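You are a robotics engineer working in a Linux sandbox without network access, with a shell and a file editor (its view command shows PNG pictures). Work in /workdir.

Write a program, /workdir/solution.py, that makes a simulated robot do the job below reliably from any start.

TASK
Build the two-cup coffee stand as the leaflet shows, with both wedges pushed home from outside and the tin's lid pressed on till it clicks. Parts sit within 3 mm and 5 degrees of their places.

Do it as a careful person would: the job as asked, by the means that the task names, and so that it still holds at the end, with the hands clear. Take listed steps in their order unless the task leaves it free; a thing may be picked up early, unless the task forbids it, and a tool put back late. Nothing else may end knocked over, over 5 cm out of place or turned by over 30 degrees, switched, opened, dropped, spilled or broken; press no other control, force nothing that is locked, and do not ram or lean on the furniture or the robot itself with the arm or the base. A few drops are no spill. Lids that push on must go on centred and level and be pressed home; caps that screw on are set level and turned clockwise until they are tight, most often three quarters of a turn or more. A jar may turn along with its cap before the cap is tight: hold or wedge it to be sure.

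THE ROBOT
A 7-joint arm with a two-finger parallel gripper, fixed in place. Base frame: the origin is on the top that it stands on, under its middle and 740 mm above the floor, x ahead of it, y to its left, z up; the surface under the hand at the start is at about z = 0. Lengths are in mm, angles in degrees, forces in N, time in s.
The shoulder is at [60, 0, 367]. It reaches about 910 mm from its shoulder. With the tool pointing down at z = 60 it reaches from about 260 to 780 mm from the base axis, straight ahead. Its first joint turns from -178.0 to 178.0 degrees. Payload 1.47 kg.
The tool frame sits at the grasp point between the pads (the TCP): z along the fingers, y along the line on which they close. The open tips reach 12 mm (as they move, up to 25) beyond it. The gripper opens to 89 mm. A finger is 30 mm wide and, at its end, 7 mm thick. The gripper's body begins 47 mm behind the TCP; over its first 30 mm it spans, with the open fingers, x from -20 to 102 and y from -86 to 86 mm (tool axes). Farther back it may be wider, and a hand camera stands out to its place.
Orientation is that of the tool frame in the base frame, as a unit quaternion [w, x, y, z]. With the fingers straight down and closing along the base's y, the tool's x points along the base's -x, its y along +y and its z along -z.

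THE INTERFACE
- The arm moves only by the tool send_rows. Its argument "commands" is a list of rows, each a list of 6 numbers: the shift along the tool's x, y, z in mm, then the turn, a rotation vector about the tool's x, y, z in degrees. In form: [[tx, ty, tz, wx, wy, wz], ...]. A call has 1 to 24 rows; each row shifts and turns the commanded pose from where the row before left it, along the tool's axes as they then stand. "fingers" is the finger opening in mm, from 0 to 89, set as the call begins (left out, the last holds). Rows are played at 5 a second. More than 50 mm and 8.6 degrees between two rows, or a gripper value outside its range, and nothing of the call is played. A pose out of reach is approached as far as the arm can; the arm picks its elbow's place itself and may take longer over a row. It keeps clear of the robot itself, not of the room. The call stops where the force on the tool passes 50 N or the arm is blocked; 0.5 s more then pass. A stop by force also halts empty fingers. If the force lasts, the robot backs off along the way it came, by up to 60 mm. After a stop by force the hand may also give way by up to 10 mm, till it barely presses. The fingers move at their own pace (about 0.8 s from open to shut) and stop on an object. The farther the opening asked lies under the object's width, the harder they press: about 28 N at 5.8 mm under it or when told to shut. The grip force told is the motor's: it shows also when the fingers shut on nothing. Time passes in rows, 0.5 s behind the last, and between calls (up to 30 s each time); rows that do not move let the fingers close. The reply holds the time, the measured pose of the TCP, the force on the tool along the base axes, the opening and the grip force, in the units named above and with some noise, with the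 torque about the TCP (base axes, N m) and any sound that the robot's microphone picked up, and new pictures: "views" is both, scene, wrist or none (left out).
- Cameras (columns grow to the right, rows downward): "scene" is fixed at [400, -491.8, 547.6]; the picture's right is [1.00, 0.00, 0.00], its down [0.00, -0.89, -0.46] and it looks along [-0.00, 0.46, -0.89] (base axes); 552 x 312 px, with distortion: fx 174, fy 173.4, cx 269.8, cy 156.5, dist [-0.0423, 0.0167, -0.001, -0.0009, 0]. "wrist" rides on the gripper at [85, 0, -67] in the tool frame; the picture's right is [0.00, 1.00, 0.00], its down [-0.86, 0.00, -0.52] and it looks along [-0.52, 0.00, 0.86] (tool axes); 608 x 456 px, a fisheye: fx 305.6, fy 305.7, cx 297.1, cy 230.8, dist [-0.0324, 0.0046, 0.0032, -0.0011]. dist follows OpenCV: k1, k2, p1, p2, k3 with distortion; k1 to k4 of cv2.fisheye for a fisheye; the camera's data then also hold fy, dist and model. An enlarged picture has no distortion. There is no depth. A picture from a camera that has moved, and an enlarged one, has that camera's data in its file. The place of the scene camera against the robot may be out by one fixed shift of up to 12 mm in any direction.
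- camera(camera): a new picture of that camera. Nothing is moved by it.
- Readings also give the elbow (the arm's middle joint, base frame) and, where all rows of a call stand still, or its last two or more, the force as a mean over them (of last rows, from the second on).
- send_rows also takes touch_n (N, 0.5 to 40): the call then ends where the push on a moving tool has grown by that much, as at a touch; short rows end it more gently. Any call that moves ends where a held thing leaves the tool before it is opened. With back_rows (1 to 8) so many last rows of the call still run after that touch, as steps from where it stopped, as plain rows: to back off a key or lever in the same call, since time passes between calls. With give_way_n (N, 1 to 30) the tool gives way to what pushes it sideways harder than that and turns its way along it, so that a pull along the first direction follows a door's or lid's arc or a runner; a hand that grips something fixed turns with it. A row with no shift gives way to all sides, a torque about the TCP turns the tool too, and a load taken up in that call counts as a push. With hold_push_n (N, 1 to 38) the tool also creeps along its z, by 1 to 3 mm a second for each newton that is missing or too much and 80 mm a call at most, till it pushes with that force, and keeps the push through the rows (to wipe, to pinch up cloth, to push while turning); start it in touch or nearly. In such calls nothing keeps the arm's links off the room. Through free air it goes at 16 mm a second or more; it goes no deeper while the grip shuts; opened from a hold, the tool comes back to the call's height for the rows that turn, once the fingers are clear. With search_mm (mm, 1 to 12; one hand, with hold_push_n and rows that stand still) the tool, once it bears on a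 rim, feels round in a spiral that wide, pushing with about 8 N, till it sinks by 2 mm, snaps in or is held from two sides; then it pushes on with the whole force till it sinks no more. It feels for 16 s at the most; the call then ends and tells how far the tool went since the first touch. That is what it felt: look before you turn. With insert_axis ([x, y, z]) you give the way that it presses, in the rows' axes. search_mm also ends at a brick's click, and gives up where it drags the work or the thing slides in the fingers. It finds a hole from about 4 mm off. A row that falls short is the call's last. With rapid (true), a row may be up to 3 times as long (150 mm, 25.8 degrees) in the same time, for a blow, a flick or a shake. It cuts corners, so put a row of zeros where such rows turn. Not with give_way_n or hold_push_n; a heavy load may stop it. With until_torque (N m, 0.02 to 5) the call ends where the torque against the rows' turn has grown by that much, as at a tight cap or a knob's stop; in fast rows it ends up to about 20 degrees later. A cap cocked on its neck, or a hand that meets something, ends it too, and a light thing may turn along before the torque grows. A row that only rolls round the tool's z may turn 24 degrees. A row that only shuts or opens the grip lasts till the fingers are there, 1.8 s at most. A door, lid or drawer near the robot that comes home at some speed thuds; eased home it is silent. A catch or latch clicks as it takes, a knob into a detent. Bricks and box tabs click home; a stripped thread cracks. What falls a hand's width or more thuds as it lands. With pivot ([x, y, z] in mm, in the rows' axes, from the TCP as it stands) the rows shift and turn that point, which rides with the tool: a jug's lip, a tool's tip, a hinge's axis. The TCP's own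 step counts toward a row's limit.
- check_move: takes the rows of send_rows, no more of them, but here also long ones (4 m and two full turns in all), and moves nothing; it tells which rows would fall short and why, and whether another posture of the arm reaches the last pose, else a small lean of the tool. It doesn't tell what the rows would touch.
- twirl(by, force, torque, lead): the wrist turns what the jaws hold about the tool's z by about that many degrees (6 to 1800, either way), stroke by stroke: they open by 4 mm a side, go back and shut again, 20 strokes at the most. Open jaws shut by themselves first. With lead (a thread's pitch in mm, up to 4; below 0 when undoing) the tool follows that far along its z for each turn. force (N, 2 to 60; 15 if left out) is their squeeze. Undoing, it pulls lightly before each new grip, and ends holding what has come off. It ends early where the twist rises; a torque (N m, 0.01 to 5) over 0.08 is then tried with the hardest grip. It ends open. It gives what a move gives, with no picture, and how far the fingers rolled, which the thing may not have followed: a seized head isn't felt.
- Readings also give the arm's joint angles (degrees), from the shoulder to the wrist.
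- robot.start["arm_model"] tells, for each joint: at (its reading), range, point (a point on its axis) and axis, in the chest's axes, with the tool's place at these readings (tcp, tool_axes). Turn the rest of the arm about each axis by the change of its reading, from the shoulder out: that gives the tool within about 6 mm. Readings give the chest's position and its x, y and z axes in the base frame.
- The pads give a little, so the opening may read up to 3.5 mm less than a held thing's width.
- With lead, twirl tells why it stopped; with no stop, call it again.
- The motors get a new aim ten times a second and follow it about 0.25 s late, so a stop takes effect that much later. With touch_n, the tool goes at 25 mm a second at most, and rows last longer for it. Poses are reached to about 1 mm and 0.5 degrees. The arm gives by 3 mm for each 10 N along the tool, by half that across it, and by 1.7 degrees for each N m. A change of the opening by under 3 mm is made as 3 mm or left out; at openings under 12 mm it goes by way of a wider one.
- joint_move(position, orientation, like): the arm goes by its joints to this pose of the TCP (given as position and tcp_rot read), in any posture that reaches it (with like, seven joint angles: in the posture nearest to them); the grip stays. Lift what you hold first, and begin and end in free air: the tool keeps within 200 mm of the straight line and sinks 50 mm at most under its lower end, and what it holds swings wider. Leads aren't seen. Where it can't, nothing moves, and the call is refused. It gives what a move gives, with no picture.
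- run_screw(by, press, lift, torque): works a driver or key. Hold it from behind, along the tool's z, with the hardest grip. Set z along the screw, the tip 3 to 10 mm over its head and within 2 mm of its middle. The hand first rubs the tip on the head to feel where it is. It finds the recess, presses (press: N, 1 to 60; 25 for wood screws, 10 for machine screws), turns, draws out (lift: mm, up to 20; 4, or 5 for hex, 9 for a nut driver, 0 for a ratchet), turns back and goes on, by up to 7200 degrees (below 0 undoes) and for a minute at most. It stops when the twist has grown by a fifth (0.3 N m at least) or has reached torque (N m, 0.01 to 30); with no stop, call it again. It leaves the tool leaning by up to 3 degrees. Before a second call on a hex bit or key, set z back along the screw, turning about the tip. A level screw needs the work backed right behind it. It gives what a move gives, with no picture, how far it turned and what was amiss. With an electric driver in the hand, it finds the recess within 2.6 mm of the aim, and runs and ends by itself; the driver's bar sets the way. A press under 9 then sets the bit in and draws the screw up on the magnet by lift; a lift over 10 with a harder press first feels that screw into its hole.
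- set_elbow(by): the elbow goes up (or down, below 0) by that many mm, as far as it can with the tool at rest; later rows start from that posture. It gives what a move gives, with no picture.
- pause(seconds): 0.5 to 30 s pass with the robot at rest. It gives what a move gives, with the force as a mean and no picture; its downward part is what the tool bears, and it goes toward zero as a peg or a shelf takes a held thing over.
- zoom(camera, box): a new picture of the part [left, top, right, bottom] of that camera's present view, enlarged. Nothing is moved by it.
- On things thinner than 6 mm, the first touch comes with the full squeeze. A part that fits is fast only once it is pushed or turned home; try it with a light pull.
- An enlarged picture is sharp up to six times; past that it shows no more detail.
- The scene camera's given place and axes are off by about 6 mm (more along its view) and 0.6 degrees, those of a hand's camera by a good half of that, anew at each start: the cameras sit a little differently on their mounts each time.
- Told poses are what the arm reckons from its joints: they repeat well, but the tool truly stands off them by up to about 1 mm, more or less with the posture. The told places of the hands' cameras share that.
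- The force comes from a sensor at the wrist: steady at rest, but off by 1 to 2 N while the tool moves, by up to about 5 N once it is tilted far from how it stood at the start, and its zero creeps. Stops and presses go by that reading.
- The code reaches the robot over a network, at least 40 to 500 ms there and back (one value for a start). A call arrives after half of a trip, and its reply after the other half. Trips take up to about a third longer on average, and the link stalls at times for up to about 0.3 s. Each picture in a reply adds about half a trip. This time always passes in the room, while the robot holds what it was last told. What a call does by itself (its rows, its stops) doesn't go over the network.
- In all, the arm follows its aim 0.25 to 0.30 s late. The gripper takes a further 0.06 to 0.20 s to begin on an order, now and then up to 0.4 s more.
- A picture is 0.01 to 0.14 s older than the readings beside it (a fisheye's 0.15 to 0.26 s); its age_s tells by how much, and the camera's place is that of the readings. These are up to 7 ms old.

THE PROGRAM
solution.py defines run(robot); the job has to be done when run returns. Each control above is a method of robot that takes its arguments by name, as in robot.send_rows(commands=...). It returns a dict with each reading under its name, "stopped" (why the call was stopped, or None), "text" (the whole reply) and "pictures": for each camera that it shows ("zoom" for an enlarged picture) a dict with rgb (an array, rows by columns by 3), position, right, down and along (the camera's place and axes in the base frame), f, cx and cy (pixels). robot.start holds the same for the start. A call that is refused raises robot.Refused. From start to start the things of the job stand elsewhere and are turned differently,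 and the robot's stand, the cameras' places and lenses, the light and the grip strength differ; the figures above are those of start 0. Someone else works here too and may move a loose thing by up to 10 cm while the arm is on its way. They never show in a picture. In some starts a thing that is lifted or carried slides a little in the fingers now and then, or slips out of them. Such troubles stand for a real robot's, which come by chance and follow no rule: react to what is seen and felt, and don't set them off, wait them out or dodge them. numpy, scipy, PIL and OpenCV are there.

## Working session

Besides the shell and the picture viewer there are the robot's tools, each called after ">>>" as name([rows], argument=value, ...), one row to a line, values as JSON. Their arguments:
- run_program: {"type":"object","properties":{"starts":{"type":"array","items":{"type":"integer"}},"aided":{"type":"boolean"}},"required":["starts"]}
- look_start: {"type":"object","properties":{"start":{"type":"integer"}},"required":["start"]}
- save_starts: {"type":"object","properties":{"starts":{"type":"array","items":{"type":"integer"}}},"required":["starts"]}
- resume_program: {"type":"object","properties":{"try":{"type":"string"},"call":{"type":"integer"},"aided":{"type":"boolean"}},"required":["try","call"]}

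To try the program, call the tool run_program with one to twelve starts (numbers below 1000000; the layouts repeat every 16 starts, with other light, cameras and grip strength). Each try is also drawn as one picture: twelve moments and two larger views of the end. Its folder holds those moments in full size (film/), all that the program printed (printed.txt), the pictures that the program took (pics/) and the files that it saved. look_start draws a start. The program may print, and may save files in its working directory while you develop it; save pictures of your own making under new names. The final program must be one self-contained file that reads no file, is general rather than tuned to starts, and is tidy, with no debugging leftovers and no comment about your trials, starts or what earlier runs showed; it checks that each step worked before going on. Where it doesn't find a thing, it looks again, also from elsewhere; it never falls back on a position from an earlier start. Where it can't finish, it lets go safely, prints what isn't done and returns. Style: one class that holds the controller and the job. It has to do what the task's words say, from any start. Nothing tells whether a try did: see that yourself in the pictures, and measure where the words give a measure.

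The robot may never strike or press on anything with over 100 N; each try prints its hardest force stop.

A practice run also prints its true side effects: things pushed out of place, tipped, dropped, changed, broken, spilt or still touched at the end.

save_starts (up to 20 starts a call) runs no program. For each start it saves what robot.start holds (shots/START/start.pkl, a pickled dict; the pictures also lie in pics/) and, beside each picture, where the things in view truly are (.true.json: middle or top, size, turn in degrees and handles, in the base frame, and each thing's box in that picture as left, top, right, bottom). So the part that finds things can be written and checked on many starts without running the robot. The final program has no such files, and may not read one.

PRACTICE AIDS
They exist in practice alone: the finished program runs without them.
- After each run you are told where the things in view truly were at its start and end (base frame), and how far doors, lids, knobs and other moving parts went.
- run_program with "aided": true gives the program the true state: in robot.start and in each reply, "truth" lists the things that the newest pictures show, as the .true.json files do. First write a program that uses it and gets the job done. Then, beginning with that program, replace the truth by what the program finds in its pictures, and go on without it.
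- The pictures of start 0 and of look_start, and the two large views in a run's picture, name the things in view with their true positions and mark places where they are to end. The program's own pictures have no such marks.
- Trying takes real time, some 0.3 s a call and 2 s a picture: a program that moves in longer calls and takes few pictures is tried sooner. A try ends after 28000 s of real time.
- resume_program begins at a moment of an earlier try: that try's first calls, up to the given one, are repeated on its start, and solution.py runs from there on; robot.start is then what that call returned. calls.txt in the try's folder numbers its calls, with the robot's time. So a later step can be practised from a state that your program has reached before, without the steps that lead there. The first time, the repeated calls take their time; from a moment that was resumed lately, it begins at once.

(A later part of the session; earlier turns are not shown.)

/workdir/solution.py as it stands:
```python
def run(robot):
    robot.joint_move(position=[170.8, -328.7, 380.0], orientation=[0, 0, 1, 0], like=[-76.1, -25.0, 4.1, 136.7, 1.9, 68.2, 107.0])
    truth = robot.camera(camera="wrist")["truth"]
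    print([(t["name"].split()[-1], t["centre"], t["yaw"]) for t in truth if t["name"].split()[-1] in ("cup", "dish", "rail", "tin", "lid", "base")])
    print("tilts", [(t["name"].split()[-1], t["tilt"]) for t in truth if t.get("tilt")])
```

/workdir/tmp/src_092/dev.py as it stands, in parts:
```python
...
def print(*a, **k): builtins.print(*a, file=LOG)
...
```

>>> resume_program(try="092_start125", call=818, aided=true)

```text
start 125: the program ran to its end; ended at 1489 s after 2 calls; force stops 0; side effects: none; picture: runs/095_start125/film.png
truly, at the start (base frame, mm): drip dish middle [320.0, -499.0, 8.0], turned -95.0 degrees; enamel cup middle [223.0, -473.0, 29.0], turned -101.0 degrees; stand upright middle [440.0, 195.0, 116.0], turned -90.0 degrees; locking wedge middle [177.0, -135.0, 12.0], turned -83.0 degrees; brass collar middle [109.0, -639.0, 11.0], turned -112.0 degrees; flannel coffee sock middle [434.0, -542.0, 72.0], turned -90.0 degrees; drip dish middle [290.0, -591.0, 8.0], turned -95.0 degrees; enamel cup middle [108.0, -494.0, 29.0], turned -117.0 degrees; stand upright middle [440.0, 130.0, 116.0], turned -90.0 degrees; locking wedge middle [146.0, -215.0, 12.0], turned 93.0 degrees; brass collar middle [204.0, -707.0, 11.0], turned -73.0 degrees; flannel coffee sock middle [434.0, -628.0, 72.0], turned -90.0 degrees; name rail middle [375.0, 95.0, 36.0], turned -90.0 degrees; stand top board middle [216.0, 112.0, 7.0], turned -98.0 degrees; painted crest middle [445.0, 55.0, 42.0], turned -90.0 degrees; wooden coffee scoop middle [448.0, -17.0, 62.0], turned -90.0 degrees
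truly, at the end (base frame, mm): drip dish middle [297.0, -169.0, 32.0], turned 116.0 degrees; enamel cup middle [286.0, -170.0, 57.0], turned -90.0 degrees; stand upright middle [337.0, -115.0, 120.0], turned -90.0 degrees; locking wedge middle [328.0, -314.0, 215.0], turned 90.0 degrees; brass collar middle [297.0, -170.0, 200.0], turned -84.0 degrees; flannel coffee sock middle [270.0, -170.0, 173.0], turned -90.0 degrees; drip dish middle [297.0, -259.0, 32.0], turned -93.0 degrees; enamel cup middle [286.0, -259.0, 57.0], turned -89.0 degrees; stand upright middle [337.0, -315.0, 120.0], turned -90.0 degrees; locking wedge middle [328.0, -115.0, 215.0], turned -90.0 degrees; brass collar middle [296.0, -260.0, 200.0], turned -42.0 degrees; flannel coffee sock middle [269.0, -260.0, 173.0], turned -90.0 degrees; name rail middle [353.0, -215.0, 164.0], turned -90.0 degrees; stand top board middle [312.0, -215.0, 195.0], turned -90.0 degrees; painted crest middle [351.0, -215.0, 220.0], turned -90.0 degrees; wooden coffee scoop middle [357.0, -376.0, 66.0], turned -90.0 degrees
[('dish', [297.0, -169.0, 32.0], 116.0), ('cup', [286.0, -170.0, 57.0], -90.0), ('dish', [297.0, -259.0, 32.0], -93.0), ('cup', [286.0, -259.0, 57.0], -89.0), ('rail', [353.0, -215.0, 164.0], -90.0)]
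tilts [('wedge', 1), ('wedge', 1)]
```

>>> resume_program(try="092_start124", call=873, aided=true)

```text
start 124: the program ran to its end; ended at 1382 s after 2 calls; force stops 0; side effects: none; picture: runs/096_start124/film.png
truly, at the start (base frame, mm): drip dish middle [322.0, -479.0, 8.0], turned -87.0 degrees; enamel cup middle [193.0, -511.0, 29.0], turned -76.0 degrees; stand upright middle [440.0, 195.0, 116.0], turned -90.0 degrees; locking wedge middle [117.0, -148.0, 12.0], turned -112.0 degrees; brass collar middle [104.0, -691.0, 11.0], turned -70.0 degrees; flannel coffee sock middle [433.0, -542.0, 72.0], turned -90.0 degrees; drip dish middle [295.0, -574.0, 8.0], turned -100.0 degrees; enamel cup middle [148.0, -596.0, 29.0], turned -89.0 degrees; stand upright middle [440.0, 130.0, 116.0], turned -90.0 degrees; locking wedge middle [183.0, -200.0, 12.0], turned 107.0 degrees; brass collar middle [251.0, -705.0, 11.0], turned -112.0 degrees; flannel coffee sock middle [433.0, -628.0, 72.0], turned -90.0 degrees; name rail middle [375.0, 95.0, 36.0], turned -90.0 degrees; stand top board middle [219.0, 123.0, 7.0], turned -108.0 degrees; painted crest middle [445.0, 55.0, 42.0], turned -90.0 degrees; wooden coffee scoop middle [448.0, -17.0, 62.0], turned -90.0 degrees
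truly, at the end (base frame, mm): drip dish middle [298.0, -170.0, 32.0], turned -57.0 degrees; enamel cup middle [285.0, -170.0, 57.0], turned -90.0 degrees; stand upright middle [337.0, -115.0, 120.0], turned -90.0 degrees; locking wedge middle [328.0, -115.0, 215.0], turned -90.0 degrees; brass collar middle [297.0, -260.0, 200.0], turned 23.0 degrees; flannel coffee sock middle [269.0, -169.0, 173.0], turned -90.0 degrees; drip dish middle [297.0, -261.0, 32.0], turned -97.0 degrees; enamel cup middle [286.0, -260.0, 57.0], turned -90.0 degrees; stand upright middle [337.0, -315.0, 120.0], turned -90.0 degrees; locking wedge middle [328.0, -314.0, 215.0], turned 90.0 degrees; brass collar middle [297.0, -170.0, 200.0], turned 34.0 degrees; flannel coffee sock middle [271.0, -260.0, 173.0], turned -90.0 degrees; stand top board middle [312.0, -215.0, 195.0], turned -90.0 degrees; painted crest middle [351.0, -215.0, 220.0], turned -90.0 degrees; wooden coffee scoop middle [358.0, -376.0, 66.0], turned -90.0 degrees; small coffee tin middle [291.0, -377.0, 51.0], turned -96.0 degrees
[('dish', [298.0, -170.0, 32.0], -57.0), ('cup', [285.0, -170.0, 57.0], -90.0), ('dish', [297.0, -261.0, 32.0], -97.0), ('cup', [286.0, -260.0, 57.0], -90.0), ('rail', [353.0, -215.0, 164.0], -90.0)]
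tilts [('wedge', 1)]
```

>>> resume_program(try="092_start122", call=863, aided=true)

```text
start 122: the program ran to its end; ended at 1312 s after 2 calls; force stops 0; side effects: none; picture: runs/097_start122/film.png
truly, at the start (base frame, mm): drip dish middle [293.0, -472.0, 8.0], turned -100.0 degrees; enamel cup middle [169.0, -500.0, 29.0], turned -80.0 degrees; stand upright middle [440.0, 195.0, 116.0], turned -90.0 degrees; locking wedge middle [132.0, -154.0, 12.0], turned -68.0 degrees; brass collar middle [184.0, -715.0, 11.0], turned -68.0 degrees; flannel coffee sock middle [433.0, -542.0, 72.0], turned -90.0 degrees; drip dish middle [286.0, -611.0, 8.0], turned -87.0 degrees; enamel cup middle [126.0, -614.0, 29.0], turned -60.0 degrees; stand upright middle [440.0, 130.0, 116.0], turned -90.0 degrees; locking wedge middle [203.0, -187.0, 12.0], turned 73.0 degrees; brass collar middle [353.0, -721.0, 11.0], turned -104.0 degrees; flannel coffee sock middle [433.0, -628.0, 72.0], turned -90.0 degrees; name rail middle [375.0, 95.0, 36.0], turned -90.0 degrees; stand top board middle [250.0, 107.0, 7.0], turned -79.0 degrees; painted crest middle [445.0, 55.0, 42.0], turned -90.0 degrees; wooden coffee scoop middle [448.0, -17.0, 62.0], turned -90.0 degrees
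truly, at the end (base frame, mm): drip dish middle [297.0, -169.0, 32.0], turned -100.0 degrees; enamel cup middle [286.0, -169.0, 57.0], turned -90.0 degrees; stand upright middle [337.0, -115.0, 120.0], turned -90.0 degrees; locking wedge middle [328.0, -314.0, 215.0], turned 90.0 degrees; brass collar middle [296.0, -259.0, 200.0], turned -48.0 degrees; flannel coffee sock middle [269.0, -170.0, 173.0], turned -90.0 degrees; drip dish middle [298.0, -260.0, 32.0], turned -92.0 degrees; enamel cup middle [286.0, -259.0, 57.0], turned -89.0 degrees; stand upright middle [337.0, -315.0, 120.0], turned -90.0 degrees; locking wedge middle [328.0, -116.0, 215.0], turned -90.0 degrees; brass collar middle [296.0, -170.0, 200.0], turned -75.0 degrees; flannel coffee sock middle [269.0, -260.0, 173.0], turned -90.0 degrees; name rail middle [353.0, -215.0, 164.0], turned -90.0 degrees; stand top board middle [312.0, -215.0, 195.0], turned -90.0 degrees; painted crest middle [350.0, -215.0, 220.0], turned -90.0 degrees; wooden coffee scoop middle [358.0, -376.0, 66.0], turned -90.0 degrees
[('dish', [297.0, -169.0, 32.0], -100.0), ('cup', [286.0, -169.0, 57.0], -90.0), ('dish', [298.0, -260.0, 32.0], -92.0), ('cup', [286.0, -259.0, 57.0], -89.0), ('rail', [353.0, -215.0, 164.0], -90.0)]
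tilts [('wedge', 1)]
```

>>> resume_program(try="092_start121", call=843, aided=true)

```text
start 121: the program ran to its end; ended at 1552 s after 2 calls; force stops 0; side effects: none; picture: runs/098_start121/film.png
truly, at the start (base frame, mm): drip dish middle [327.0, -492.0, 8.0], turned -86.0 degrees; enamel cup middle [109.0, -482.0, 29.0], turned -58.0 degrees; stand upright middle [440.0, 195.0, 116.0], turned -90.0 degrees; locking wedge middle [197.0, -127.0, 12.0], turned -120.0 degrees; brass collar middle [214.0, -732.0, 11.0], turned -74.0 degrees; flannel coffee sock middle [433.0, -542.0, 72.0], turned -90.0 degrees; drip dish middle [302.0, -595.0, 8.0], turned -59.0 degrees; enamel cup middle [161.0, -575.0, 29.0], turned -85.0 degrees; stand upright middle [440.0, 130.0, 116.0], turned -90.0 degrees; locking wedge middle [188.0, -285.0, 12.0], turned 89.0 degrees; brass collar middle [321.0, -719.0, 11.0], turned -97.0 degrees; flannel coffee sock middle [433.0, -628.0, 72.0], turned -90.0 degrees; name rail middle [375.0, 95.0, 36.0], turned -90.0 degrees; stand top board middle [220.0, 111.0, 7.0], turned -72.0 degrees; painted crest middle [445.0, 55.0, 42.0], turned -90.0 degrees; wooden coffee scoop middle [448.0, -17.0, 62.0], turned -90.0 degrees
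truly, at the end (base frame, mm): drip dish middle [297.0, -171.0, 32.0], turned -86.0 degrees; enamel cup middle [285.0, -171.0, 57.0], turned -91.0 degrees; stand upright middle [337.0, -115.0, 120.0], turned -90.0 degrees; locking wedge middle [329.0, -115.0, 215.0], turned -90.0 degrees; brass collar middle [297.0, -261.0, 200.0], turned -53.0 degrees; flannel coffee sock middle [271.0, -171.0, 173.0], turned -90.0 degrees; drip dish middle [298.0, -260.0, 32.0], turned -54.0 degrees; enamel cup middle [285.0, -259.0, 57.0], turned -91.0 degrees; stand upright middle [337.0, -315.0, 120.0], turned -91.0 degrees; locking wedge middle [328.0, -314.0, 215.0], turned 89.0 degrees; brass collar middle [298.0, -171.0, 200.0], turned -73.0 degrees; flannel coffee sock middle [271.0, -260.0, 173.0], turned -90.0 degrees; name rail middle [354.0, -215.0, 164.0], turned -90.0 degrees; stand top board middle [313.0, -215.0, 195.0], turned -90.0 degrees; painted crest middle [351.0, -215.0, 220.0], turned -89.0 degrees; wooden coffee scoop middle [358.0, -376.0, 66.0], turned -90.0 degrees
[('dish', [297.0, -171.0, 32.0], -86.0), ('cup', [285.0, -171.0, 57.0], -91.0), ('dish', [298.0, -260.0, 32.0], -54.0), ('cup', [285.0, -259.0, 57.0], -91.0), ('rail', [354.0, -215.0, 164.0], -90.0)]
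tilts [('wedge', 1)]
```

```bash
cd /workdir && cp tmp/solution_092.py solution.py && cmp solution.py runs/092_start132/solution.py && echo "identical to the tested file" && python -m py_compile solution.py && wc -l solution.py && awk 'length>120' solution.py; grep -n -E "^(import|from|class) " solution.py; grep -n -i -E "open\(|pickle|truth|imwrite|debug|trial|TODO|start [0-9]|print\(" solution.py | cut -c1-150; tail -5 solution.py; python - <<'E'
import ast,re,collections
s=open('/workdir/solution.py').read(); t=ast.parse(s)
names=[n.name for n in ast.walk(t) if isinstance(n,ast.FunctionDef)]+[x.id for n in t.body if isinstance(n,ast.Assign) for x in n.targets if isinstance(x,ast.Name)]
print("unused:",[n for n in set(names) if len(re.findall(r'\b'+n+r'\b',s))<2])
E
```

```text
identical to the tested file
1963 solution.py
7:from functools import lru_cache
8:from itertools import chain, islice, product
9:from types import SimpleNamespace as Record
11:import cv2
12:import numpy as np
13:from numpy.linalg import inv, norm
14:from scipy.ndimage import gaussian_filter1d
15:from scipy.optimize import minimize
16:from scipy.spatial import ConvexHull
17:from scipy.spatial.transform import Rotation
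850:class CoffeeStand:
1847:        print(f"Trying again, since {trouble}.")
1955:            print(f"Not done, since {trouble}. Still to put in: {', '.join(kind for kind, _ in to_do) or 'that part'}.")
1959:            print(f"The hand stays where it is, since {trouble}.")
            print(f"The hand stays where it is, since {trouble}.")


def run(robot):
    CoffeeStand(robot).build()
unused: ['run', '__init__']
```

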